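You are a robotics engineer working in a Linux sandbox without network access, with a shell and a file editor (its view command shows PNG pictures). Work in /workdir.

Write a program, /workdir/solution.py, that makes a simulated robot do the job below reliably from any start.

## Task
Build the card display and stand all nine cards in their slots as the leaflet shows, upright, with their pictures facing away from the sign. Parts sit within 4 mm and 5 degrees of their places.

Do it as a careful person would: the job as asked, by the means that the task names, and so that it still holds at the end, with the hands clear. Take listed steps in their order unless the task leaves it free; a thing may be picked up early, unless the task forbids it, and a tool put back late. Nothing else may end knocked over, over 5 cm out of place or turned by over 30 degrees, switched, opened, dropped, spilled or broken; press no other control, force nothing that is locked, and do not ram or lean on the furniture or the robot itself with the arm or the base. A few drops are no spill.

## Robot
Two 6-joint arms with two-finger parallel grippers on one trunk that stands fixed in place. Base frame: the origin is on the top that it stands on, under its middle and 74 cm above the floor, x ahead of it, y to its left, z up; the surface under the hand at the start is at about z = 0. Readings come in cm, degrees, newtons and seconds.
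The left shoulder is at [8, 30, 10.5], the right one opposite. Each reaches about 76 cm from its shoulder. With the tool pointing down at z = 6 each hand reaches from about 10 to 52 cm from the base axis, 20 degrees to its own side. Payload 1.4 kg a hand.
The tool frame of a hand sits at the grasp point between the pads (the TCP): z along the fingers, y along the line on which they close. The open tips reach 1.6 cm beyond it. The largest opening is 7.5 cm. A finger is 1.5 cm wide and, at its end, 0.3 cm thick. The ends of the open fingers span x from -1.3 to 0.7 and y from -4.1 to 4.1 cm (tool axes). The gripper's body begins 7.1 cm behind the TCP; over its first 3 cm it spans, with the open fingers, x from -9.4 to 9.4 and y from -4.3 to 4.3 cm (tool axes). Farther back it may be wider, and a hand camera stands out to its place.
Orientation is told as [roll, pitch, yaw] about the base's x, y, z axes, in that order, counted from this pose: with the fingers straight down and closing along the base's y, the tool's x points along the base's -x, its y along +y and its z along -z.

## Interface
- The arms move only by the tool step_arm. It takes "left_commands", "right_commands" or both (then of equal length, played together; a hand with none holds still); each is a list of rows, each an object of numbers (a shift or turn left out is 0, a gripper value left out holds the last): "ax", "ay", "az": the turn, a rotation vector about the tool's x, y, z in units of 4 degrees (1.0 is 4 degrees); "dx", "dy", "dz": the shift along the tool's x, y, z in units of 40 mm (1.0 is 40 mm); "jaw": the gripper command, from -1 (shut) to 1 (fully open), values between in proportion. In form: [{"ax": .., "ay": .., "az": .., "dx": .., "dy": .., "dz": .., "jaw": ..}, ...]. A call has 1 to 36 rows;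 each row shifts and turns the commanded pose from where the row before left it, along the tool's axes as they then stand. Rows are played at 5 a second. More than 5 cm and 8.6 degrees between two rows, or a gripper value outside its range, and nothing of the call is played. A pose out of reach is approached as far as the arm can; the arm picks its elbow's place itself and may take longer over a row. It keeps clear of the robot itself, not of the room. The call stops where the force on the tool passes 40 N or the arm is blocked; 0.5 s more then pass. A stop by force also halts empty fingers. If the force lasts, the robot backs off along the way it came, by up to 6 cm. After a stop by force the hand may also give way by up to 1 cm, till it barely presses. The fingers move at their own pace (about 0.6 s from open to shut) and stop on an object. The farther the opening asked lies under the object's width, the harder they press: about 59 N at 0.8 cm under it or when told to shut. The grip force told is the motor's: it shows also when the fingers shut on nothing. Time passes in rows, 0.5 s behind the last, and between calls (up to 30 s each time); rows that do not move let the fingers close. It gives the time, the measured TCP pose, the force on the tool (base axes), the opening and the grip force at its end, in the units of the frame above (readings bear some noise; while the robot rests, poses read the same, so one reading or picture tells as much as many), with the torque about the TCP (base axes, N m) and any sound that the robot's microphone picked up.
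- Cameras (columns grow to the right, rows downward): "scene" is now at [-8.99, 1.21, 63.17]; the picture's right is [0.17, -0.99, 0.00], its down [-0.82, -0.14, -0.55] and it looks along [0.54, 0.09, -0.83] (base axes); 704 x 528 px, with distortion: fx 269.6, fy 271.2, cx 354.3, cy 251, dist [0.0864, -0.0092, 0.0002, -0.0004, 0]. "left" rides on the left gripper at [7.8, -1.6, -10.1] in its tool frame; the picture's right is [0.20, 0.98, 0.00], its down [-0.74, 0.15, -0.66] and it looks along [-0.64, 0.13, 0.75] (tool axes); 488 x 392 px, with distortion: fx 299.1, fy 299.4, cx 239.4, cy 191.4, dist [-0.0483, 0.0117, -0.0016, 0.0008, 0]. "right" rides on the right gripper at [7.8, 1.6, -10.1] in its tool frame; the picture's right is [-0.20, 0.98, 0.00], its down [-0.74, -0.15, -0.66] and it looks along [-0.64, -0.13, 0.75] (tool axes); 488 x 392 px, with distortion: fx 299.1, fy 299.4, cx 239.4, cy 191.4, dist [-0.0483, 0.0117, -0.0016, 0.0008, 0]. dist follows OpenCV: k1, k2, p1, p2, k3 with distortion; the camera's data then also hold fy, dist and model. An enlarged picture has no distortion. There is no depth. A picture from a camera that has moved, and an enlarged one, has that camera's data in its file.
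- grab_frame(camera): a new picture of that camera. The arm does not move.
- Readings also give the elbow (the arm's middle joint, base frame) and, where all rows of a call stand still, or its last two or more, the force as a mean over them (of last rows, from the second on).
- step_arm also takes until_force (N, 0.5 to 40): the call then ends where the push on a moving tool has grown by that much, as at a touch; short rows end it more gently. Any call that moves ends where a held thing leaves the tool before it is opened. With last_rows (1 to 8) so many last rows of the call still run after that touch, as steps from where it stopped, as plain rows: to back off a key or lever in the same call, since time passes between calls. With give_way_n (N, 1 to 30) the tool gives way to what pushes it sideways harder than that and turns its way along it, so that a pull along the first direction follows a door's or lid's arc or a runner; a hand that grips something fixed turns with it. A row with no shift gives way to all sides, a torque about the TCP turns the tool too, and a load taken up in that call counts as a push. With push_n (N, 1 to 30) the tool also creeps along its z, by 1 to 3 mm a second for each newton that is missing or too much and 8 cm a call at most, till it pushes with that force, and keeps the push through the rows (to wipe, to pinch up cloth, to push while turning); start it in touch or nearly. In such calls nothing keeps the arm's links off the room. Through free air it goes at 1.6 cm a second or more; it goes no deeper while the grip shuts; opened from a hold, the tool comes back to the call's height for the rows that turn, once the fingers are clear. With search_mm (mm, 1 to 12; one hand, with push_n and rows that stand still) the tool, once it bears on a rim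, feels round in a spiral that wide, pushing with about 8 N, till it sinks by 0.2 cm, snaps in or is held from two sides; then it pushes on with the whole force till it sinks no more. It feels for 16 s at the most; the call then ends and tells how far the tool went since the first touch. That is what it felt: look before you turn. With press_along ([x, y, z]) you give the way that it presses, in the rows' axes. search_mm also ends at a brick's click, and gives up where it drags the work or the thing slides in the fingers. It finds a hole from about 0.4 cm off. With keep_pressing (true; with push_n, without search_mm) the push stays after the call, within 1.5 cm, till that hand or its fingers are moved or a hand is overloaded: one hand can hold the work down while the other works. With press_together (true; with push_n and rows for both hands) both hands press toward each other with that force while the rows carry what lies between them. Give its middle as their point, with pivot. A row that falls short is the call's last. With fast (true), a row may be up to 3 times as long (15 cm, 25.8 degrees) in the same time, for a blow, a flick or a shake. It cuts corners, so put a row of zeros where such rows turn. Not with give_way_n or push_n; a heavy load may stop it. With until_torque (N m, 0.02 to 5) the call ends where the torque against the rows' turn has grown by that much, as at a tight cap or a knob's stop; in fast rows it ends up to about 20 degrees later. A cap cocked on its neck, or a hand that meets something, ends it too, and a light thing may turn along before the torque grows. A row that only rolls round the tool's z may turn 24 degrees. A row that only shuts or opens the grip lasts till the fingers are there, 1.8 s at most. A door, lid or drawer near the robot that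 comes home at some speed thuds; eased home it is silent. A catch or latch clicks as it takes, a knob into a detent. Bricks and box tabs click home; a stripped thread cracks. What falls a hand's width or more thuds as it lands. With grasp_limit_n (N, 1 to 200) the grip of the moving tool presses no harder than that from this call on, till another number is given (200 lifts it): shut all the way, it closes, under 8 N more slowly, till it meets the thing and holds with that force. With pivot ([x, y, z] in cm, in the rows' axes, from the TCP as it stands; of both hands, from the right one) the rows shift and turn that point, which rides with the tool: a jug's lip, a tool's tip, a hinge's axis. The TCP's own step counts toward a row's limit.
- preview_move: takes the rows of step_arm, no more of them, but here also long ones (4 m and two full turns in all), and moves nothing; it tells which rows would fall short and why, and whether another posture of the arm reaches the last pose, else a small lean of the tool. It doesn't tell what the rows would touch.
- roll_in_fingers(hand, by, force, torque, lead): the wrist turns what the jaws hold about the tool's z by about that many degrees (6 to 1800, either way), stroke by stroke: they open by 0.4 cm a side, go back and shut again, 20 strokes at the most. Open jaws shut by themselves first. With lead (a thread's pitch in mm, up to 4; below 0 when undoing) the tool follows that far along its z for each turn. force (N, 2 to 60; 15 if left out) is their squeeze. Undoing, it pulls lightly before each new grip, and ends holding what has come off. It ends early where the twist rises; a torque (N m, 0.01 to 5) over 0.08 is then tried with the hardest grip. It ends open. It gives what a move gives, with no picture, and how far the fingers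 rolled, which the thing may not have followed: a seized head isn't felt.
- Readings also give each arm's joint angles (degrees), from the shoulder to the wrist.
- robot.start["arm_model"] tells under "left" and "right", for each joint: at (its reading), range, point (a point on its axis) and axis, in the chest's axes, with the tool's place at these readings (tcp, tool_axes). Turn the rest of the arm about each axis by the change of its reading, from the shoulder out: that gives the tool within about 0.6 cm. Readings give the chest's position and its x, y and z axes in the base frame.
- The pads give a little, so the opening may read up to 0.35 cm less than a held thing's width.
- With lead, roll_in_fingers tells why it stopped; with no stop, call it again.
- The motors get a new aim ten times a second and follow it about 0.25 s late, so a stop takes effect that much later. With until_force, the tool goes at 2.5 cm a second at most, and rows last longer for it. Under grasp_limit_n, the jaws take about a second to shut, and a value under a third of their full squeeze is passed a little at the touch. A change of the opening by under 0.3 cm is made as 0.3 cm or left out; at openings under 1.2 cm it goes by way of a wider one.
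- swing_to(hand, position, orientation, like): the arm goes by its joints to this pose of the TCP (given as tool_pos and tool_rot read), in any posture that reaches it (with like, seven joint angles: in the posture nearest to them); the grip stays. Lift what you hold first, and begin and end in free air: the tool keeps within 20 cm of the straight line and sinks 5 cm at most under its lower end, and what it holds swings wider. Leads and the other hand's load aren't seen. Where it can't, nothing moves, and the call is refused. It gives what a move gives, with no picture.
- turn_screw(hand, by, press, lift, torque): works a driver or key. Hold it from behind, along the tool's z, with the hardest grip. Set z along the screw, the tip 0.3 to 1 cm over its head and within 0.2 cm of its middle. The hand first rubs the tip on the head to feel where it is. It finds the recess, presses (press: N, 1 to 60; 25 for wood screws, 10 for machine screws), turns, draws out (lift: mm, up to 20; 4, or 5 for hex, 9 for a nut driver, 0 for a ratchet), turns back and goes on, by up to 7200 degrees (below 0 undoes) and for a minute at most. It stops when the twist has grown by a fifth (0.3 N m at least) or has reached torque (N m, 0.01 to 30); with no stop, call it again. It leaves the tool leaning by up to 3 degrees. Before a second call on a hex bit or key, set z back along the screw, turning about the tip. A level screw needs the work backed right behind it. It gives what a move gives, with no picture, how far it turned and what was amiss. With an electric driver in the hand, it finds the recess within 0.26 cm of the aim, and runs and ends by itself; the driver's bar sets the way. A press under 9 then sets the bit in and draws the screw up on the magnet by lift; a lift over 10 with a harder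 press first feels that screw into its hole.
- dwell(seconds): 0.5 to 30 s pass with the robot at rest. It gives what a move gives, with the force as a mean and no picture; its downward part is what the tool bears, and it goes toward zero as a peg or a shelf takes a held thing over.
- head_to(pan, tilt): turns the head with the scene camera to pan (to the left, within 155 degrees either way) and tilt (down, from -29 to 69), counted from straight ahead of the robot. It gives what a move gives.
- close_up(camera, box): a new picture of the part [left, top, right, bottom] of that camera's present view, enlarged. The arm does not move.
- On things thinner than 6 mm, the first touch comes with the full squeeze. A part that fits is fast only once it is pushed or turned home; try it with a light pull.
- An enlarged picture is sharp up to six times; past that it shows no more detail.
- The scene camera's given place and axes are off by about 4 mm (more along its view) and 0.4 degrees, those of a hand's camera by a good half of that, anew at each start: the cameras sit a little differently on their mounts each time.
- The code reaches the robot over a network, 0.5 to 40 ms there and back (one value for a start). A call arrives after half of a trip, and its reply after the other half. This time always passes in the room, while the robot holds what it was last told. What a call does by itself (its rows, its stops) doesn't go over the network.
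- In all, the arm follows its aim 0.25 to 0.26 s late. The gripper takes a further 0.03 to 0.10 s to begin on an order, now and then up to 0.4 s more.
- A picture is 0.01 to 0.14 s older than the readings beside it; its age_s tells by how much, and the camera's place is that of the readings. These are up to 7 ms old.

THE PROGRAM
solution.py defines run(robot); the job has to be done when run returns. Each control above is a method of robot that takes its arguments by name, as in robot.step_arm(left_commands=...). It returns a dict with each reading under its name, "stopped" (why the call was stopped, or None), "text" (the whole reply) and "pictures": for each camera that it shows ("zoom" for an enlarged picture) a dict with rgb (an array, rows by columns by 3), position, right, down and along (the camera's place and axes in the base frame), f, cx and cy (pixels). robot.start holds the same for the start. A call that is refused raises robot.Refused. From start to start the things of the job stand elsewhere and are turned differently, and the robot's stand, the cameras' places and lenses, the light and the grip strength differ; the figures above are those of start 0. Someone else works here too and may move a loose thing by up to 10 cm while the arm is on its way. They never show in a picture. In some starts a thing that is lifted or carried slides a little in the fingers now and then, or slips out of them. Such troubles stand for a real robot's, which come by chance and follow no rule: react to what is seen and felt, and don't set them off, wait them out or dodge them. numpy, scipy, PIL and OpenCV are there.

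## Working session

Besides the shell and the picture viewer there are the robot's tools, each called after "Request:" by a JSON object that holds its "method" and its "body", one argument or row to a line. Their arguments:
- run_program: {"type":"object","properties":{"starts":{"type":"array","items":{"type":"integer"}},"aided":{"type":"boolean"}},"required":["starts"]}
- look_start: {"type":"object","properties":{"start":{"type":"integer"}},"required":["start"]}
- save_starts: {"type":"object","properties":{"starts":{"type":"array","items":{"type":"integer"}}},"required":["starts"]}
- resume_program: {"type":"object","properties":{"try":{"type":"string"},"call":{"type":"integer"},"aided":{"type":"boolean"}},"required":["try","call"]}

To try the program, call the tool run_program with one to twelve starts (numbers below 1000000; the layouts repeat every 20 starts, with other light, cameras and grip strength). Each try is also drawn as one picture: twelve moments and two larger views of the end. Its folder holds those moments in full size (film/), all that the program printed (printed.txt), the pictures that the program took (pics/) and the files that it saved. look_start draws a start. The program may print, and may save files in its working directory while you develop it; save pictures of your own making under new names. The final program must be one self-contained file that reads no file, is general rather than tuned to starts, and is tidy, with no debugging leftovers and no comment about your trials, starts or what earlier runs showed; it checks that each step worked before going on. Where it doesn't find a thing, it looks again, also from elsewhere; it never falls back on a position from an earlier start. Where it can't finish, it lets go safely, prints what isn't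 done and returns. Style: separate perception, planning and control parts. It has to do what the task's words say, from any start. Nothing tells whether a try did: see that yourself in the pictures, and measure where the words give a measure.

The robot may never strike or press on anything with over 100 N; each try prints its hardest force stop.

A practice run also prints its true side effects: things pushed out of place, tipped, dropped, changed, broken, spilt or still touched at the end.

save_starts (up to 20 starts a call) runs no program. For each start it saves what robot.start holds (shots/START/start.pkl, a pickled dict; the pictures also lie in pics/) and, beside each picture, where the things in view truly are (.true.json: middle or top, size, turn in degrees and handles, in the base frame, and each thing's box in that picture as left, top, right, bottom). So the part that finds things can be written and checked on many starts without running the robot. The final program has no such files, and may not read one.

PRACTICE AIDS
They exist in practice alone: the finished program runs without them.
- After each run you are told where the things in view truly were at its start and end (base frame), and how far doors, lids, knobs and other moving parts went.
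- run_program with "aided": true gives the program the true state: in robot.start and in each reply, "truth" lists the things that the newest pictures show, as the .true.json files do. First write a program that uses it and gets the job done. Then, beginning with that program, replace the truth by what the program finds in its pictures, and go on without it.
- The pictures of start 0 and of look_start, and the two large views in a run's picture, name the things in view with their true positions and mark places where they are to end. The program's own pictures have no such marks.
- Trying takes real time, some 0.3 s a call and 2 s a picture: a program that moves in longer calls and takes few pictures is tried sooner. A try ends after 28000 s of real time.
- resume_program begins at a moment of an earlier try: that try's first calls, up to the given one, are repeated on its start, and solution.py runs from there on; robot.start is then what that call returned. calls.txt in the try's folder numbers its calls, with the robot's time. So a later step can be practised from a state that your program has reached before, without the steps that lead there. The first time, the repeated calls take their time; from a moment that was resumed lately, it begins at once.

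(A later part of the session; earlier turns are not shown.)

```bash
cd /workdir; cat src/80_job.py src/60_control.py
```

```text
MOST_SHIFT, MOST_TURN = 0.4, 5 * DEG      # how well a part has to sit
AWKWARD = -3.2        # the merit of a way below which a shelf is first raked closer


class Job:
    """The leaflet's steps."""

    def __init__(self, bench):
        self.bench, self.world, self.driver, self.hands = bench, bench.world, bench.driver, Hands(bench)
        self.planner = TransferPlanner(bench.world, bench.random)
        self.steps = leaflet_steps()
        self.places = [place for step in self.steps for place in step]

    def get_to_know(self):
        bench = self.bench
        base, white, green, _ = bench.fixtures
        bench.survey()
        bench.calibrate(bench.right, (base, green, base, white, base, green, base, base))
        bench.park(bench.right)
        bench.calibrate(bench.left, (base, base, white, base, green, white, base, base))
        bench.park(bench.left)

    def set_base(self):
        """Slide the base to where the right arm reaches all of its places."""
        bench = self.bench
        for _ in range(10):
            way, gain = base_way(self.world, bench.base, bench.right, bench.random)
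            say('base at',flat_row(way[0])/[1,1,DEG],'to',flat_row(way[-1])/[1,1,DEG],gain)  # dbg
            if gain < 1.2:
                return
            self.hands.slide_base(*wall_stroke(self.world, bench.base, way))
            for thing in bench.fixtures[:3]:
                if self.world.doubt_of(np.eye(len(self.world.covariance))[thing.unknowns][3:]) > 0.2:
                    bench.confirm(thing)

    def spare_parts(self, place):
        """The parts that may go in a place: the one in hand or on the base, or else the nearest."""
        used = [other.part for other in self.places]
        parts = [thing for thing in self.world.frames if thing.name == place.kind and thing not in used]
        parts.sort(key=lambda part: np.linalg.norm(part.pose()[:3, 3] - self.bench.right.chain.foot))
        begun = [part for part in parts if part.parent in self.world.tools() + [self.bench.base]]
        return begun[:1] or parts[:1 if place.kind == "shelf" else 2]

    def plan(self, place):
        """The merit of the best way to fill a place, the legs of that way, and the part to use."""
        goal = aim_for(place, self.bench.base) @ place.lean
        options = [(*self.planner.plan(part, goal, place.depth), part) for part in self.spare_parts(place)]
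        for m,l,p in options: say('plan',place.name,'%.2f'%m,[(l.arm.hand,l.grip[:3,3],l.grip[:3,2]) for l in l or []])  # dbg
        return max(options, key=lambda option: option[0])

    def fill(self, place):
        merit, legs, part = self.plan(place)
        for _ in range(3):
            if place.kind == "shelf" and merit < AWKWARD and part.parent is None:
                way, lies = rake_stroke(self.world, self.bench.right, part, self.bench.random)
                if way is not None:
                    self.hands.rake(self.bench.right, part, way, lies)
                    merit, legs, part = self.plan(place)
        if not legs:
            raise Trouble(f"there is no way to bring the {place.name}")
        leg = legs[0]
        try:
            if not leg.arm.held():
                self.hands.take(part, leg)
            for giver, leg in zip(legs, legs[1:]):
                self.hands.hand_over(giver.arm, leg)
            self.hands.put_in(leg.arm, place)
        except Trouble as trouble:
            if not isinstance(trouble, Astray):
                self.planner.failures.append((part, leg))
            raise

    def fault(self, place):
        """How far a part is from its place, as a share of what the task allows."""
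        middle = pose(place.part.shape.middle)
        off = inverse(self.bench.base.pose() @ place.local @ middle) @ place.part.pose() @ middle
        say('  sits',place.name,'%.2f'%self.bench.matches.get(place.part,0),off[:3,3],turn_of(off)/DEG)  # dbg
        return max(np.linalg.norm(off[:3, 3]) / MOST_SHIFT, np.arccos(min(off[2, 2], 1)) / MOST_TURN)

    def mend(self, place):
        """Seat a part anew. If that does not work, the place is open again."""
        part, far_off = place.part, self.fault(place) > 3
        place.part, goal = None, aim_for(place, self.bench.base) @ place.lean
        off = inverse(goal) @ part.pose()
        where = goal @ pose(off[:3, 3], turn_of(off) * (0.55, 1, 1))
        leg = None if far_off else self.planner.best_leg(part, where, place.depth)
        try:
            if leg:
                self.hands.reseat(part, leg, place, where)
        except Trouble as trouble:
            self.planner.failures.append((part, leg))
            self.recover(trouble)

    def complete(self, step):
        """Fill a step's places until a fresh look shows that its parts sit well. Tells whether any had to be mended."""
        for attempt in range(6):
            for place in sorted(step, key=lambda place: -place.local[0, 3]):
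                if not place.part:
                    self.persist(self.fill, place)
            self.persist(self.bench.examine, [place.part for place in step])
            faulty = [place for place in step if self.fault(place) > 0.9 + 0.03 * attempt]
            if not faulty or attempt == 5:
                return attempt > 0
            for place in faulty:
                self.mend(place)

    def recover(self, trouble):
        say('TROUBLE',type(trouble).__name__,trouble)  # dbg
        for arm in self.world.arms.values():
            self.driver.anchor(arm)
        if isinstance(trouble, Astray) and trouble.thing.parent not in self.world.tools():
            self.bench.confirm(trouble.thing)

    def persist(self, action, *arguments):
        """Do a step, and deal with what goes wrong, until it has worked."""
        for _ in range(5):
            try:
                return action(*arguments)
            except Trouble as trouble:
                self.recover(trouble)
        return action(*arguments)

    def do(self):
        bench = self.bench
        if not bench.base.known:
            self.get_to_know()
        if not any(place.part for place in self.places):
            self.persist(self.set_base)
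        for part in bench.shelves + [bench.sign]:
            if part.parent is bench.green_tray:
                self.world.detach(part)
        for step in self.steps:
            if not all(place.part for place in step):
                self.complete(step)
        for _ in range(3):
            if not any([self.complete(row) for row in self.steps[-3:]]):
                break

    def undone(self):
        return [place.name for place in self.places if not place.part or self.fault(place) > 1]


def run(robot):
    job = Job(Bench(robot))
    try:
        job.do()
    except Trouble as trouble:
        print(f"Giving up: {trouble}. Not done: {', '.join(job.undone())}.")


# ======================================================================================
# Control
# ======================================================================================

STIFFNESS = np.array([80, 80, 80, 10, 10, 10]) * DEG           # N m for each degree that a joint is held back
STICTION = np.array([0.3, 0.7, 0.45, 0.5, 0.45, 0.42])         # how far a command leads when a joint breaks away
JOINT_LAG = np.array([0.155, 0.5, 0.33, 0.22, 0.235, 0.21])    # how far friction holds a moving joint back
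JOINT_SCATTER = np.array([0.1, 0.2, 0.15, 0.17, 0.17, 0.17])   # how exactly a joint can be set
JOINT_SETS = np.array(list(itertools.product((0, 1), repeat=6)), bool)
ROW_SHIFT, ROW_TURN, MOST_ROWS = 4.0, 4 * DEG, 36
NO_WRENCH = np.zeros(6)


class Trouble(Exception):
    """A step did not work."""


class Stopped(Trouble):
    """The robot ended a move early."""


class Astray(Trouble):
    """A thing is not where it was thought to be."""

    def __init__(self, thing):
        super().__init__(f"the {thing.name} is not where it should be")
        self.thing = thing


class Sag:
    """Learns how far an arm's joints come to rest from their commands, friction aside."""

    def __init__(self):
        self.samples, self.weights = np.zeros((0, 3, 6)), np.zeros((0, 6))

    def kinship(self, postures):
        squares = np.sum((postures[..., None, :] - self.samples[:, 0]) ** 2, -1)
        return 0.1 * np.exp(-squares / 10000) + 0.01 * np.exp(-squares / 200)

    def note(self, posture, miss, moved):
        self.samples = np.concatenate([self.samples[-150:], [[posture, miss, np.where(moved, 0.2, 3.0) ** 2]]])
        postures, misses, variances = self.samples.transpose(1, 0, 2)
        kinship = self.kinship(postures)
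        self.weights = np.transpose([np.linalg.solve(kinship + np.diag(variance), miss)
                                     for variance, miss in zip(variances.T, misses.T)])

    def at(self, postures):
        return self.kinship(postures) @ self.weights


class Driver:
    """Sends the arms through postures, and keeps the world's model up with the readings."""

    def __init__(self, robot, world):
        self.robot, self.world = robot, world
        self.commands = {arm: arm.read for arm in world.arms.values()}
        self.sags = {arm: Sag() for arm in world.arms.values()}
        self.habits = {arm: np.eye(4) for arm in world.arms.values()}      # what else it takes to arrive, hereabouts

    def call(self, control, **arguments):
        try:
            return getattr(self.robot, control)(**arguments)
        except self.robot.Refused as refusal:
            raise Trouble(f"{control} was refused: {refusal}") from refusal

    def note(self, reply):
        for hand, arm in self.world.arms.items():
            arm.moved_to(read_pose(reply[hand + "_tool_pos"], reply[hand + "_tool_rot"]))
            arm.opening = max(reply[hand + "_width"], 0.0)
        return reply

    def wait(self, seconds):
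        self.note(self.call("dwell", seconds=seconds))

    def picture(self, arm, box=None):
        """A picture, taken when the arm is at rest where it was last read."""
        for _ in range(4):
            if box is None:
                picture = self.call("grab_frame", camera=arm.hand)["pictures"][arm.hand]
            else:
                picture = self.call("close_up", camera=arm.hand, box=box)["pictures"]["zoom"]
            shift, turn = size_of(inverse(arm.read @ arm.given_camera) @ camera_pose(picture))
            if shift < 0.35 and turn < 0.4 * DEG:
                break
            say('!! not at rest',shift,turn/DEG)  # dbg
            self.wait(1.0)
        return picture

    def lead(self, arm, postures, wrench=NO_WRENCH):
        """How far commands have to lead for the tool to bear its load, and to press with this torque and force."""
        wrench, part = np.broadcast_to(wrench, np.shape(postures)), arm.held()
        if part:
            lever = arm.chain.tool(postures)[..., :3, :3] @ transform(part.local, part.shape.middle[None])[0] / 100
            wrench = wrench + part.shape.weight * np.concatenate([np.cross(lever, Z), 0 * lever + Z], -1)
        torques = np.einsum("...ij,...i->...j", arm.chain.rates(postures), wrench * [1, 1, 1, 0.01, 0.01, 0.01]) / DEG
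        return self.sags[arm].at(postures) + torques / STIFFNESS

    def play(self, arm, commands, opening=None, **options):
        """One row for each of these joint commands, or more where a step is too long for a row."""
        chain = arm.chain
        path = [chain.solve(self.commands[arm])]
        for command in np.clip(chain.solve(arm.reading(np.array(commands)) @ self.habits[arm]), chain.low, chain.high):
            shift, turn = size_of(inverse(chain.tool(path[-1])) @ chain.tool(command))
            length = max(shift / 4.6, turn / (8.2 * DEG))
            path += list(line(path[-1], command, 2 if length < 1 else 3 + int(length))[1:])
        for first in range(1, len(path), MOST_ROWS):
            self.send(arm, chain.tool(np.array(path[first:first + MOST_ROWS])), opening, **options)

    def send(self, arm, tools, opening, **options):
        steps = inverse(np.concatenate([[self.commands[arm]], tools[:-1]])) @ tools
        rows = [dict(zip(("dx", "dy", "dz", "ax", "ay", "az"), map(float, row)))
                for row in np.c_[steps[:, :3, 3] / ROW_SHIFT, turn_of(steps) / ROW_TURN]]
        if opening is not None:
            rows[0]["jaw"] = float(np.clip(2 * opening / OPEN - 1, -1, 1))
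        reply = self.note(self.call("step_arm", **{arm.hand + "_commands": rows}, **options))
        fell_short = "out of reach" in reply["text"]
        if fell_short: say('!! fell short',arm.joints)  # dbg
        self.commands[arm] = arm.read if reply["stopped"] or fell_short else tools[-1]
        if reply["stopped"]:
            raise Stopped(f"the {arm.hand} arm was stopped: {reply['stopped']}")

    def anchor(self, arm):
        """In free air: name the pose outright, so that the rows that follow start from a known command."""
        tool = arm.read
        try:
            self.note(self.call("swing_to", hand=arm.hand, position=tool[:3, 3].tolist(),
                                orientation=pose_angles(tool).tolist()))
        except Trouble as trouble:
            say('!! anchor',trouble)  # dbg
            return
        self.commands[arm] = tool

    def set_fingers(self, arm, opening, **options):
        self.send(arm, self.commands[arm][None], opening, **options)

    def glide(self, arm, postures, wrench=NO_WRENCH, opening=None):
        """Through postures that lie close together, one a row, leading each joint by its friction."""
        postures = np.asarray(postures)
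        heading = np.clip(np.diff(np.vstack([arm.joints, postures]), axis=0) / 0.08, -1, 1)
        self.play(arm, postures + self.lead(arm, postures, wrench) + JOINT_LAG * heading, opening)

    def follow(self, arm, way, speed=1.0, opening=None):
        """Through free air along straight joint moves, slowing down at each corner."""
        postures, self.habits[arm] = [arm.joints], np.eye(4)
        for corner in way:
            start = postures[-1]
            tools = arm.chain.tool(line(start, corner, 21))
            shifts, turns = size_of(inverse(tools[:-1]) @ tools[1:])
            pace = max(shifts.max() / 3.0, turns.max() / (5.3 * DEG))
            share = np.linspace(0, 1, 3 + int(20 * pace / speed))[1:, None]
            postures += list(start + (corner - start) * share * share * (3 - 2 * share))
        postures, last_leg = np.array(postures[1:] + 2 * postures[-1:]), postures[-1] - start
        commands = postures + self.lead(arm, postures)
        commands[-3:] += JOINT_LAG * np.clip(last_leg, -1, 1)
        self.play(arm, commands, opening)
        miss = postures[-1] - arm.joints
        shift, turn = size_of(inverse(arm.chain.tool(arm.joints)) @ arm.chain.tool(postures[-1]))
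        if shift > 1.8 or turn > 3.5 * DEG:
            say('!! miss',miss,arm.joints,shift,turn/DEG)  # dbg
            raise Stopped(f"the {arm.hand} arm did not arrive")
        self.sags[arm].note(arm.joints, self.sags[arm].at(arm.joints) + np.clip(miss, -0.7, 0.7), np.abs(last_leg) > 2.0)
        self.make_up_for(arm, miss, 0.0)

    def make_up_for(self, arm, miss, share):
        """Add a miss to the commands from now on, but only this share of what friction may account for."""
        by_friction = np.clip(miss, -0.6, 0.6)
        here, there = arm.chain.tool(arm.joints + np.outer((0, 1), share * by_friction + 0.8 * (miss - by_friction)))
        self.habits[arm] = self.habits[arm] @ inverse(here) @ there

    def drag(self, arm, tools, middle):
        """Pull something over the table through these tool poses, pressing ever harder while its middle lags."""
        wrench = np.array([0, 0, 0, 0, 0, 1.0])
        for goal in tools:
            for _ in range(5):
                self.glide(arm, [arm.solve(goal)], wrench)
                tool, rates = arm.tool.pose(), arm.chain.rates(arm.joints)[2:5]
                lag = np.r_[turn_of(goal @ inverse(tool))[2], (goal - tool)[:2, 3]]
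                wrench[2:5] += 0.7 * np.linalg.solve(rates / STIFFNESS @ rates.T * (1, 0.01, 0.01) / DEG, lag)
                wrench[2:5] /= max(1.0, abs(wrench[2]) / 1.8, np.linalg.norm(wrench[3:5]) / 16)
                off = np.linalg.norm(((goal - tool) @ middle)[:2, 3]) + 12 * abs(lag[0])
                say('   drag',flat_row(tool@middle)/[1,1,DEG],flat_row(goal@middle)/[1,1,DEG],wrench[2:5],'z %.2f'%(tool-goal)[2,3],arm.opening)  # dbg
                if off < 1.0:
                    break
            if off > 3.0 or arm.opening < 0.5:
                return

    def settle(self, arm, tool, frame, tolerances, tries=10):
        """Nudge the joints until a frame that rides with the tool is as near its goal as the tolerances ask."""
        goal = arm.solve(tool)
        to_frame = adjoint(inverse(shifted(frame, -tool[:3, 3])))
        rates = to_frame @ arm.chain.rates(goal) / tolerances[:, None]
        for _ in range(tries):
            miss = rates @ (goal - arm.joints)
            if miss @ miss < 1:
                return True
            steps = [np.linalg.solve((rates * chosen).T @ (rates * chosen) + np.eye(6), (rates * chosen).T @ miss)
                     for chosen in JOINT_SETS[1:]]
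            costs = [np.sum((miss - rates @ step) ** 2) + 0.5 * np.sum((rates * chosen * JOINT_SCATTER) ** 2)
                     for step, chosen in zip(steps, JOINT_SETS[1:])]
            step, chosen = steps[np.argmin(costs)], JOINT_SETS[1 + np.argmin(costs)]
            target = arm.joints + step
            rest = target + self.lead(arm, target)
            self.play(arm, [rest + 1.3 * STICTION * np.sign(step) * chosen, rest, rest])
            self.make_up_for(arm, target - arm.joints, 0.3)
        return False
```

```bash
cd /workdir; cat src/50_planning.py
```

```text
# ======================================================================================
# Planning
# ======================================================================================

LEVERS = np.array([1.0, 1.0, 0.8, 0.5, 0.4, 0.3])     # about how many cm a degree of each joint sweeps
TRUNK = balls((0, 0, 0), (-4, 0, 60), 16, 5.5)
TRAVEL_GAP, LEAST_GAP, LEAST_SLACK = 1.3, 0.15, 1.5

# Gaps to the leaflet, and what they count as. It is known less exactly than the rest, so more room is
# kept where there is some; where there is none, the room that the arms' models allow in excess is given up.
LEAFLET_GAPS = (-20.0, -0.8, 0.1, 0.9, 2.0, 200.0), (-19.0, 0.13, 0.25, 0.55, 1.3, 199.0)


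class Room:
    """All that one arm has to keep clear of."""

    def __init__(self, world, arm, ignore=(), other_arm=True):
        self.arm = arm
        things = [thing for thing in world.things() if thing not in ignore and arm.tool not in thing.lineage()]
        self.poses, self.halves = world.boxes(things)
        self.of_leaflet = np.repeat([t.name == "leaflet" for t in things], [len(t.shape.boxes) for t in things]) > 0
        feet = [balls(each.chain.foot * (1, 1, 0.3), each.chain.foot, 2, 6.0) for each in world.arms.values()]
        self.rounds = np.vstack([TRUNK] + feet)
        for each in world.arms.values():
            if each is not arm and other_arm:
                self.add_arm(each, each.joints, each.opening)

    def add_arm(self, arm, joints, opening):
        centres, radii = arm.balls(joints, opening)
        count = sum(map(len, arm.links))
        keep = (np.arange(len(radii)) < count) | (np.arange(len(radii)) % 2 == 0)
        rows = np.concatenate([centres, np.broadcast_to(radii[:, None] + 1.2, centres.shape[:-1] + (1,))], -1)
        self.rounds = np.vstack([self.rounds, rows[..., keep, :].reshape(-1, 4)])

    def distances(self, centres, radii, rounds=True):
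        """How far each ball is from the nearest thing, or from the table top."""
        points = centres.reshape(-1, 3).astype(np.float32)
        result, to_leaflet = points[:, 2].copy(), np.zeros(len(points), np.float32)
        to_box = inverse(self.poses).astype(np.float32)
        turns, shifts = to_box[:, :3, :3].transpose(2, 1, 0).reshape(3, -1), to_box[:, :3, 3].T.ravel()
        halves, middles = self.halves.T.ravel().astype(np.float32), self.rounds[:, :3].T.astype(np.float32)
        for first in range(0, len(points), 2000):
            some, nearest = points[first:first + 2000], result[first:first + 2000]
            beyond = np.maximum(np.abs(some @ turns + shifts) - halves, 0).reshape(len(some), 3, -1)
            squares = np.einsum("nik,nik->nk", beyond, beyond)
            to_leaflet[first:first + 2000] = np.sqrt(squares[:, self.of_leaflet].min(1, initial=1e4))
            squares[:, self.of_leaflet] = 1e4
            np.minimum(nearest, np.sqrt(squares.min(1, initial=1e4)), out=nearest)
            if rounds:
                squares = (some * some).sum(1)[:, None] - 2 * some @ middles + (middles * middles).sum(0)
                np.minimum(nearest, (np.sqrt(np.abs(squares)) - self.rounds[:, 3].astype(np.float32)).min(1), out=nearest)
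        gaps, leaflet_gaps = (each.reshape(centres.shape[:-1]) - radii for each in (result, to_leaflet))
        return np.minimum(gaps, np.interp(leaflet_gaps, *LEAFLET_GAPS))

    def gaps(self, joints, opening, load=None):
        """The arm's least distance from everything in each posture, with the part that it carries."""
        if not len(joints):
            return np.zeros(0)
        centres, radii = self.arm.balls(joints, opening)
        upper = len(self.arm.links[0])
        hand = sum(map(len, self.arm.links[:3]))
        radii = radii + np.where(np.arange(len(radii)) < hand, 0.6, 0.0)
        if load is not None:
            centres = np.concatenate([centres, transform(self.arm.true_tool(joints), load)], -2)
            radii = np.r_[radii, np.full(len(load), 0.15)]
        folded = np.linalg.norm(centres[:, hand:, None] - centres[:, None, :upper], axis=-1).min(-1)
        return np.minimum.reduce([self.distances(centres[:, upper:], radii[upper:]).min(-1),
                                  self.distances(centres[:, :upper], radii[:upper], rounds=False).min(-1),
                                  (folded - radii[hand:] - radii[0]).min(-1)])


def close_to_home(arm, postures):
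    """Walls are not modelled, so the hand goes no farther out than the work itself makes it."""
    tools = arm.true_tool(postures)
    return np.linalg.norm(tools[..., :2, 3] - arm.chain.foot[:2], axis=-1) < 56


def joint_line(a, b, step):
    return line(a, b, 2 + int(np.linalg.norm((b - a) * LEVERS) / step))


class Router:
    """Finds a way through the room from one posture to another."""

    def __init__(self, room, opening, load, random):
        self.room, self.opening, self.load, self.random = room, opening, load, random

    def reach(self, a, b):
        """The last free posture on the line from a to b. The gap asked for narrows towards the way's ends."""
        postures = joint_line(a, b, 1.2)
        from_ends = np.linalg.norm((postures[:, None] - self.ends) * LEVERS, axis=-1)
        wanted = np.minimum(np.interp(from_ends, (10, 16), (0.75, TRAVEL_GAP)), self.end_gaps - 0.1 + 0.12 * from_ends).min(1)
        for first in range(1, len(postures), 12):
            some = slice(first, first + 12)
            fine = ((self.room.gaps(postures[some], self.opening, self.load) > wanted[some])
                    & (self.room.arm.slack(postures[some]) > self.least_slack))
            if not fine.all():
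                return postures[max(first + fine.argmin() - 2, 0)]
        return b

    def free(self, a, b):
        return self.reach(a, b) is b

    def route(self, start, goal, tries):
        self.set_ends(start, goal)
        if self.free(start, goal):
            return [start, goal]
        out, back = self.escape(start), self.escape(goal)
        way = self.connect(out[-1], back[-1], tries)
        return way and out[:-1] + way + back[-2::-1]

    def set_ends(self, start, goal):
        self.ends = np.array([start, goal])
        self.end_gaps = self.room.gaps(self.ends, self.opening, self.load)
        self.least_slack = min(self.room.arm.slack(self.ends).min() - 1, 0.0)

    def escape(self, posture):
        """Moves out of a tight place, each to where there is the most room: short ones, or long ones in the pads' plane."""
        way, arm, random = [posture], self.room.arm, self.random
        shares = np.arange(1, 13)[:, None, None] / 12
        for _ in range(6):
            gap = self.room.gaps(way[-1][None], self.opening, self.load)[0]
            if gap > TRAVEL_GAP:
                break
            steps = unit(random.standard_normal((80, 6))) / LEVERS * random.uniform(1, 4, (80, 1))
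            slides = pose(shares * random.normal(0, 7, (200, 3)) * (1, 0, 1), shares * random.normal(0, 0.2, (200, 1)) * Y)
            moves = np.concatenate([way[-1] + shares * steps, arm.solve(arm.true_tool(way[-1]) @ slides)], 1)
            moves = moves[:, (arm.slack(moves).min(0) > min(arm.slack(way[-1]) - 0.5, 1.0))
                          & (np.abs(moves[-1] - way[-1]).max(1) < 50)]
            for index in (11, 5, 2, 8, 0, 1, 3, 4, 6, 7, 9, 10):
                least = gap + 0.03 if index == 11 else min(gap - 0.05, 0.75)
                moves = moves[:, self.room.gaps(moves[index], self.opening, self.load) > least]
            if moves.size:
                lengths = np.linalg.norm((moves[-1] - way[-1]) * LEVERS, axis=1)
                best = np.argmax(np.minimum(self.room.gaps(moves[-1], self.opening, self.load), 2.5) - 0.02 * lengths)
                way += list(moves[3::4, best] if lengths[best] > 4 else moves[-1:, best])
        return way

    def connect(self, start, goal, tries):
        self.set_ends(start, goal)
        if self.free(start, goal):
            return [start, goal]
        trees, arm = [[(start, None)], [(goal, None)]], self.room.arm
        for attempt in range(tries):
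            grown, other = trees[attempt % 2], trees[1 - attempt % 2]
            middle = grown[self.random.integers(len(grown))][0] if attempt % 4 < 2 else (start + goal) / 2
            scatter = self.random.uniform(5, 20 + attempt / 15) * self.random.standard_normal(6) / np.sqrt(LEVERS)
            aim = np.clip(middle + scatter - np.abs(scatter[1]) * np.eye(6)[1], TRUE_LOW + 5, TRUE_HIGH - 5)
            if arm.slack(aim) > 0 and close_to_home(arm, aim):
                reached = self.grow(grown, aim)
                if reached is not None and self.grow(other, reached) is reached:
                    halves = [self.branch(tree) for tree in trees]
                    return self.shortened(halves[0][::-1] + halves[1][1:])
        return None

    def grow(self, tree, aim):
        nearest = np.linalg.norm((np.array([posture for posture, _ in tree]) - aim) * LEVERS, axis=1).argmin()
        reached = self.reach(tree[nearest][0], aim)
        if reached is not aim and np.linalg.norm((reached - tree[nearest][0]) * LEVERS) < 2:
            return None
        tree.append((reached, nearest))
        return reached

    @staticmethod
    def branch(tree):
        postures, index = [], len(tree) - 1
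        while index is not None:
            posture, index = tree[index]
            postures.append(posture)
        return postures

    def shortened(self, way):
        for _ in range(3):
            index = 1
            while index < len(way) - 1:
                before, corner, after = way[index - 1:index + 2]
                if self.free(before, after):
                    del way[index]
                    continue
                pulled = corner + self.random.uniform(0.2, 0.6, 6) * ((before + after) / 2 - corner)
                if self.free(before, pulled) and self.free(pulled, after):
                    way[index] = pulled
                index += 1
        return way


FINGER_ROOM = 2.0          # how much wider than a part the fingers open
PAD_POINTS = np.array([(x, 0, z) for x in (-0.5, 0.4) for z in (1.3, 0.7, 0.0, -0.7)])
MOUTH_GAP = 0.45           # how far over its mouth a part is aimed before it goes in
TILTS = np.array([0, -7, 7, -14, 14]) * DEG       # a part that lies loose rolls into line with the pads


def finger_opening(width):
    return min(width + FINGER_ROOM, OPEN)


def box_distances(points, poses, halves):
    """How far each point is from the nearest of these boxes."""
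    local = np.einsum("kij,...j->...ki", inverse(poses)[:, :3, :3], points) + inverse(poses)[:, :3, 3]
    return np.linalg.norm(np.maximum(np.abs(local) - halves, 0), axis=-1).min(-1)


class Grips:
    """Ways for one arm to hold a part: tool poses in the part's frame, widths, and how good each is."""

    def __init__(self, poses, widths, merits):
        self.poses, self.widths, self.merits = poses, widths, merits

    @classmethod
    def of(cls, arm, shape, poses, widths):
        """Those whose pads lie well on the part while the gripper's body keeps off it."""
        body = arm.links[-1]
        gaps = (box_distances(transform(poses, body[:, :3]), shape.boxes, shape.halves) - body[:, 3]).min(1)
        overlap = (box_distances(transform(poses, PAD_POINTS), shape.boxes, shape.halves) < 0.02).mean(1)
        twist = shape.weight * np.linalg.norm(np.cross(poses[:, :3, 3] - shape.middle, poses[:, :3, 1]), axis=1) / 100
        return cls(poses, widths, -0.6 * (1 - overlap) - (twist / 0.14) ** 2)[(gaps > 0.7) & (overlap > 0.3)]

    def __len__(self):
        return len(self.poses)

    def __getitem__(self, index):
        return Grips(self.poses[index], self.widths[index], self.merits[index])


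class Station:
    """Each grip's worth where a part is taken or left, with the tool's pose and its way off with open fingers."""

    def __init__(self, room, shape, where, depth, grips):
        arm, count = room.arm, len(grips)
        tilts = TILTS if depth == 0 else TILTS[:1]
        rolled = pose(shape.middle, np.outer(tilts, shape.long_axis)) @ pose(-shape.middle)
        turns = (rolled[:, None] @ shape.turns).reshape(-1, 4, 4)
        tools = (where @ turns[:, None] @ grips.poses).reshape(-1, 4, 4)
        widths, rise = np.tile(grips.widths, len(turns)), (depth + MOUTH_GAP) * Z
        slack = np.minimum(*(arm.slack(arm.solve(each)) for each in (tools, shifted(tools, rise))))
        ranks = np.argsort(np.argsort(-np.minimum(slack, 30).reshape(-1, count), 0), 0).ravel()
        gaps, exits = np.full(len(tools), -9.0), np.zeros((len(tools), 3))
        for width in np.unique(widths):
            chosen = np.flatnonzero((slack > LEAST_SLACK) & (ranks < 12) & (widths == width))
            gaps[chosen], exits[chosen] = self.clearances(room, tools[chosen], width, rise)
        merits = np.where(gaps > LEAST_GAP, -0.4 / np.maximum(gaps, 0.1) - 3.0 / np.clip(slack, 1, 15), -np.inf)
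        merits -= np.repeat((tilts / TILTS.max()) ** 2, len(shape.turns) * count)
        best = merits.reshape(-1, count).argmax(0) * count + np.arange(count)
        self.merits, self.tools, self.exits = merits[best], tools[best], exits[best]

    @staticmethod
    def clearances(room, tools, width, rise):
        arm, opening = room.arm, finger_opening(width)
        gaps, exits = room.gaps(arm.solve(tools), opening), np.zeros((len(tools), 3))
        for share in (0.0, 0.5, 1.0):
            free = gaps > LEAST_GAP
            gaps[free] = np.minimum(gaps[free], room.gaps(arm.solve(shifted(tools[free], share * rise)), width))
        back, best = -tools[:, :3, 2], np.full(len(tools), -9.0)
        for way in (back, unit(back + Z), unit(back * (1, 1, 0.1)), unit(back * (1, 1, 0) + 3 * Z)):
            postures = [arm.solve(shifted(tools, length * way)) for length in (2, 4)]
            open_to_try = np.flatnonzero((gaps > LEAST_GAP) & (best < 0.8) & (arm.slack(postures[1]) > LEAST_SLACK))
            rating = np.minimum(*(room.gaps(each[open_to_try], opening) for each in postures))
            better = rating > best[open_to_try] + 0.1
            exits[open_to_try[better]], best[open_to_try[better]] = way[open_to_try[better]], rating[better]
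        return np.minimum(gaps, best + 0.1), exits


def straight_way(room, tool, direction, least, most, opening, load=None):
    """Postures along a straight line: this far at least, and on while there is room."""
    lengths = np.linspace(0, most, 2 + int(most / 0.5))
    postures = room.arm.solve(shifted(tool, np.outer(lengths, direction)))
    slack = room.arm.slack(postures)
    gaps = room.gaps(postures, opening, load)
    fine = (slack > 0.5) & ((lengths <= least + 0.01) | (gaps > np.minimum(np.maximum.accumulate(gaps), 1.0) - 0.05))
    return postures[:max(1, int(np.cumprod(fine).sum()))]


class GripperSpace:
    """How far each point near a gripper is from it, so that two grips on one part are quickly compared."""
    LOW, HIGH, CELL = np.array([-18.0, -10, -30]), np.array([16.0, 10, 8]), 0.5

    def __init__(self, arm, opening):
        wrist = balls((-4.4, 0, -20), (-4.4, 0, -24), 2, 6.0)
        self.balls = np.vstack([arm.links[-1], finger_balls(opening), wrist])
        axes = [np.arange(low, high, self.CELL, dtype=np.float32) for low, high in zip(self.LOW, self.HIGH)]
        self.field = np.full([len(axis) for axis in axes], 9, np.float32)
        for *centre, radius in self.balls.astype(np.float32):
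            x, y, z = np.ix_(*((axis - at) ** 2 for axis, at in zip(axes, centre)))
            np.minimum(self.field, np.sqrt(x + y + z) - radius, out=self.field)

    def gaps(self, poses, other, other_poses):
        """The gap between the grippers for each pair of tool poses."""
        result = np.zeros((len(poses), len(other_poses)))
        points = transform(other_poses, other.balls[:, :3]).astype(np.float32)
        for row, to_tool in zip(result, inverse(poses).astype(np.float32)):
            cells = np.rint((points @ to_tool[:3, :3].T + (to_tool[:3, 3] - self.LOW)) / self.CELL).astype(int)
            cells = np.clip(cells, 0, np.array(self.field.shape) - 1)
            row[:] = (self.field[cells[..., 0], cells[..., 1], cells[..., 2]] - other.balls[:, 3]).min(1)
        return result


MEETING_LOW, MEETING_HIGH = np.array([18.0, -22, 16]), np.array([48.0, 22, 46])
HANDOVER_COST, FAILURE_COST, MOST_GRIPS = 1.3, 1.6, 130


class Leg:
    """One arm's share in moving a part: its grip, and the part's pose when it takes over from the other arm."""

    def __init__(self, arm, grip, width):
        self.arm, self.grip, self.width, self.meeting = arm, grip, width, None


class TransferPlanner:
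    """Chooses the grips, and the handovers between them, that get a part from where it is to where it belongs."""

    def __init__(self, world, random):
        self.world, self.random = world, random
        self.arms = list(world.arms.values())
        self.spaces, self.grips = {}, {}
        self.failures = []      # legs in which something went wrong, each with its part

    def space(self, arm, width):
        if (arm, width) not in self.spaces:
            self.spaces[arm, width] = GripperSpace(arm, finger_opening(width))
        return self.spaces[arm, width]

    def all_grips(self, arm, shape):
        if (arm, shape) not in self.grips:
            self.grips[arm, shape] = Grips.of(arm, shape, shape.grips, shape.widths)
        return self.grips[arm, shape]

    def rated(self, arm, part, where, depth, grips):
        room = Room(self.world, arm, [part], other_arm=False)
        merits = Station(room, part.shape, where, depth, grips).merits if len(grips) else 0.0
        for failed, leg in self.failures:
            if failed is part and leg.arm is arm:
                shifts, turns = size_of(inverse(leg.grip) @ grips.poses)
                merits = merits - FAILURE_COST * np.exp(-(shifts / 2.5) ** 2 - (turns / (20 * DEG)) ** 2)
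        return Grips(grips.poses, grips.widths, grips.merits + merits)

    def best_leg(self, part, where, depth):
        """The best grip of either arm on a part that stands at this pose and stays there."""
        options = [(arm, self.rated(arm, part, where, depth, self.all_grips(arm, part.shape))) for arm in self.arms]
        arm, grips = max(options, key=lambda option: option[1].merits.max())
        if not np.isfinite(grips.merits.max()):
            return None
        return Leg(arm, grips.poses[grips.merits.argmax()], grips.widths[grips.merits.argmax()])

    def some(self, grips):
        """The better grips, with chance in the choice so that they differ."""
        order = np.argsort(-grips.merits - self.random.uniform(0, 1, len(grips)))[:MOST_GRIPS]
        return grips[order[np.isfinite(grips.merits[order])]]

    def plan(self, part, where, depth):
        """The legs of the best way found, with its merit."""
        shape, options, starts, ends = part.shape, [], {}, {}
        for arm in self.arms:
            grips = self.all_grips(arm, shape)
            ends[arm] = self.rated(arm, part, where, depth, grips)
            if part.parent not in self.world.tools():
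                starts[arm] = self.rated(arm, part, part.pose(), part.depth, grips)
                direct = Grips(grips.poses, grips.widths, starts[arm].merits + ends[arm].merits - grips.merits)
            elif part.parent is arm.tool:
                starts[arm] = Grips(inverse(part.local)[None], np.array([part.width]), np.zeros(1))
                direct = self.rated(arm, part, where, depth, starts[arm])
            else:
                continue
            best = direct.merits.argmax()
            options.append((direct.merits[best], [Leg(arm, direct.poses[best], direct.widths[best])]))
        merit, legs = max(options, key=lambda option: option[0])
        stages = {arm: [self.some(grips)] for arm, grips in starts.items() if np.isfinite(grips.merits).any()}
        for count in (1, 2, 3):
            for first, before in stages.items():
                arms = [self.arms[(self.arms.index(first) + k) % 2] for k in range(count + 1)]
                if count > 1:
                    before.append(self.some(self.between(arms[-2], shape, before[-1], arms[-3])))
                bound = before[0].merits.max() + ends[arms[-1]].merits.max(initial=-np.inf) - count * HANDOVER_COST
                if bound > merit:
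                    found = self.chain(part, arms, before + [self.some(ends[arms[-1]])], merit)
                    merit, legs = found or (merit, legs)
        return merit, legs if np.isfinite(merit) else None

    def between(self, arm, shape, before, giver):
        """Grips that may serve on the way, rated by the room that they leave to the giver's."""
        grips = self.all_grips(arm, shape)
        grips = grips[self.random.permutation(len(grips))[:3 * MOST_GRIPS]]
        fits = self.pairings(giver, before[:20], arm, grips)
        return Grips(grips.poses, grips.widths, np.where(np.isfinite(fits).any(0), grips.merits, -np.inf))

    def pairings(self, giver, given, taker, taken):
        """The merit of each handover from one of these grips to one of those."""
        gaps = np.zeros((len(given), len(taken)))
        for width, other_width in itertools.product(np.unique(given.widths), np.unique(taken.widths)):
            rows, columns = np.flatnonzero(given.widths == width), np.flatnonzero(taken.widths == other_width)
            gaps[np.ix_(rows, columns)] = self.space(giver, width).gaps(
                given.poses[rows], self.space(taker, other_width), taken.poses[columns])
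        return np.where(gaps > 0.8, -0.5 / np.clip(gaps, 0.8, 3.0) - HANDOVER_COST, -np.inf)

    def chain(self, part, arms, stages, floor):
        """The best run of grips, one from each stage, for whose handovers the arms can meet."""
        if not all(map(len, stages)):
            return None
        tables = [self.pairings(arms[k], stages[k], arms[k + 1], stages[k + 1]) for k in range(len(arms) - 1)]
        for _ in range(12):
            totals, choices = stages[0].merits, []
            for table, stage in zip(tables, stages[1:]):
                choices.append((totals[:, None] + table).argmax(0))
                totals = (totals[:, None] + table).max(0) + stage.merits
            if totals.max() <= floor:
                return None
            picks = [totals.argmax()]
            for choice in choices[::-1]:
                picks.insert(0, choice[picks[0]])
            legs = [Leg(arm, stage.poses[k], stage.widths[k]) for arm, stage, k in zip(arms, stages, picks)]
            for k, (giver, taker) in enumerate(zip(legs, legs[1:])):
                taker.meeting = self.meeting(part, giver, taker)
                if taker.meeting is None:
                    alike = [np.abs(stage.poses[:, :3, :3] - leg.grip[:3, :3]).max((1, 2)) < 0.3
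                             for stage, leg in ((stages[k], giver), (stages[k + 1], taker))]
                    tables[k][np.ix_(*alike)] = -np.inf
                    break
            else:
                return totals.max(), legs
        return None

    def meeting(self, part, giver, taker, tries=25000):
        """A pose of the part in the air at which both arms reach their grips with room to spare."""
        poses = pose(self.random.uniform(MEETING_LOW, MEETING_HIGH, (tries, 3)),
                     Rotation.random(tries, self.random).as_rotvec()) @ pose(-part.shape.middle)
        merits = np.zeros(tries)
        for back, leg in itertools.product((0, 5), (giver, taker)):
            slack = leg.arm.slack(leg.arm.solve(poses @ leg.grip @ pose(-back * Z)))
            poses, merits = poses[slack > 5], (merits - 1 / np.clip(slack, 1, 20))[slack > 5]
        merits -= 0.003 * poses[:, 2, 3]
        for where in poses[np.argsort(-merits)[:60]]:
            if all(self.has_room(part, where, *legs) for legs in ((giver, taker), (taker, giver))):
                return where
        return None

    def has_room(self, part, where, leg, other_leg):
        arm, other = leg.arm, other_leg.arm
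        room, opening = Room(self.world, arm, [part], other_arm=False), finger_opening(leg.width)
        postures = arm.solve(where @ leg.grip @ pose(np.outer((0, -5), Z)))
        if room.gaps(postures, opening, transform(inverse(leg.grip), part.shape.skin)).min() < 2.5:
            return False
        (centres, radii), (others, other_radii) = (arm.balls(postures, opening),
                                                   other.balls(other.solve(where @ other_leg.grip), opening))
        links = sum(map(len, arm.links[:3]))
        gaps = np.linalg.norm(centres[:, :links, None] - others, axis=-1) - radii[:links, None] - other_radii
        return gaps.min() > 2.5 and box_distances(transform(inverse(where), centres[0, :links]), part.shape.boxes,
                                                  part.shape.halves).min() > 6.5


def aim_for(place, base):
    """Where a part has to go: its place, moved along with the parts that it sits on."""
    nominal = base.pose() @ place.local
    wanted = transform(nominal, place.ends)
    actual = np.array([point if support is None else
                       transform(support.part.pose() @ inverse(base.pose() @ support.local), point[None])[0]
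                       for point, support in zip(wanted, place.supports)])
    turn = np.cross(unit(wanted[1] - wanted[0]), unit(actual[1] - actual[0]))
    return pose(actual.mean(0), turn) @ pose(-wanted.mean(0)) @ nominal


def next_aim(misses, capture):
    """Where a part most likely goes in, given where it did not and how far off it may be."""
    grid = np.stack(np.meshgrid(*[np.linspace(-3, 3, 31)] * 2, indexing="ij"), -1)
    chance = (1 + np.sum(grid ** 2, -1) / 1.5) ** -3.0
    for miss in misses:
        chance *= 1 - 0.8 * np.exp(-np.sum((grid - miss / capture) ** 4, -1))
    return grid.reshape(-1, 2)[ndimage.gaussian_filter(chance, 3.0).argmax()] * capture


def viewpoints(room, target, distances, random, count, ceiling=0.0):
    """Free postures from which the arm's camera has the target in the open part of its picture."""
    arm, tries = room.arm, 30000
    rise, around = np.arcsin(random.uniform(0.2, 1, tries)), random.uniform(0, 2 * np.pi, tries)
    back = np.c_[np.cos(rise) * np.cos(around), np.cos(rise) * np.sin(around), np.sin(rise)]
    right = unit(np.cross(back, random.standard_normal((tries, 3))))
    cameras = from_axes(right, np.cross(right, back), -back, target + back * random.uniform(*distances, (tries, 1)))
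    cameras = cameras @ pose(turn=np.c_[random.uniform(-24, -10, tries), random.uniform(-12, 12, tries),
                                        np.zeros(tries)] * DEG)
    postures = arm.solve(cameras @ inverse(arm.camera.local))
    postures = postures[arm.slack(postures) > 6]
    postures = postures[close_to_home(arm, postures)]
    centres, radii = arm.balls(postures, arm.opening)
    upper = len(arm.links[0])
    lowest = (centres[:, upper:, 2] - radii[upper:]).min(1)
    postures = postures[(lowest > ceiling) & ((postures[:, 1] < 15) | (ceiling == 0))][:4 * count]
    return postures[room.gaps(postures, arm.opening) > 2.0][:count]


def gain_of_view(world, arm, posture, things, matter, points=None):
    """How much surer a picture of these points from this posture would make us of what matters (rows of unknowns)."""
    now, moved = arm.read, np.abs(posture - arm.joints).max() > 0.1
    arm.read = arm.reading(posture)
    samples = Samples(world, Sight(arm, points), things, 9.0)
    rates = samples.rates(world) if len(samples.rows) > 8 else np.zeros((0, len(world.covariance)))
    arm.read = now
    if not len(rates):
        return 0.0
    rates = np.linalg.qr(rates * np.sqrt(samples.trust() / 2)[:, None], mode="r")
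    covariance = world.covariance.copy()
    if moved:
        covariance[arm.tool.unknowns], covariance[:, arm.tool.unknowns] = 0, 0
        covariance[arm.tool.unknowns, arm.tool.unknowns] = np.diag(JOINT_PLAY ** 2)
    cross = matter @ covariance @ rates.T
    before = np.eye(len(matter)) + matter @ covariance @ matter.T
    after = before - cross @ np.linalg.solve(np.eye(len(rates)) + rates @ covariance @ rates.T, cross.T)
    return 0.5 * (np.linalg.slogdet(before)[1] - np.linalg.slogdet(after)[1])
```

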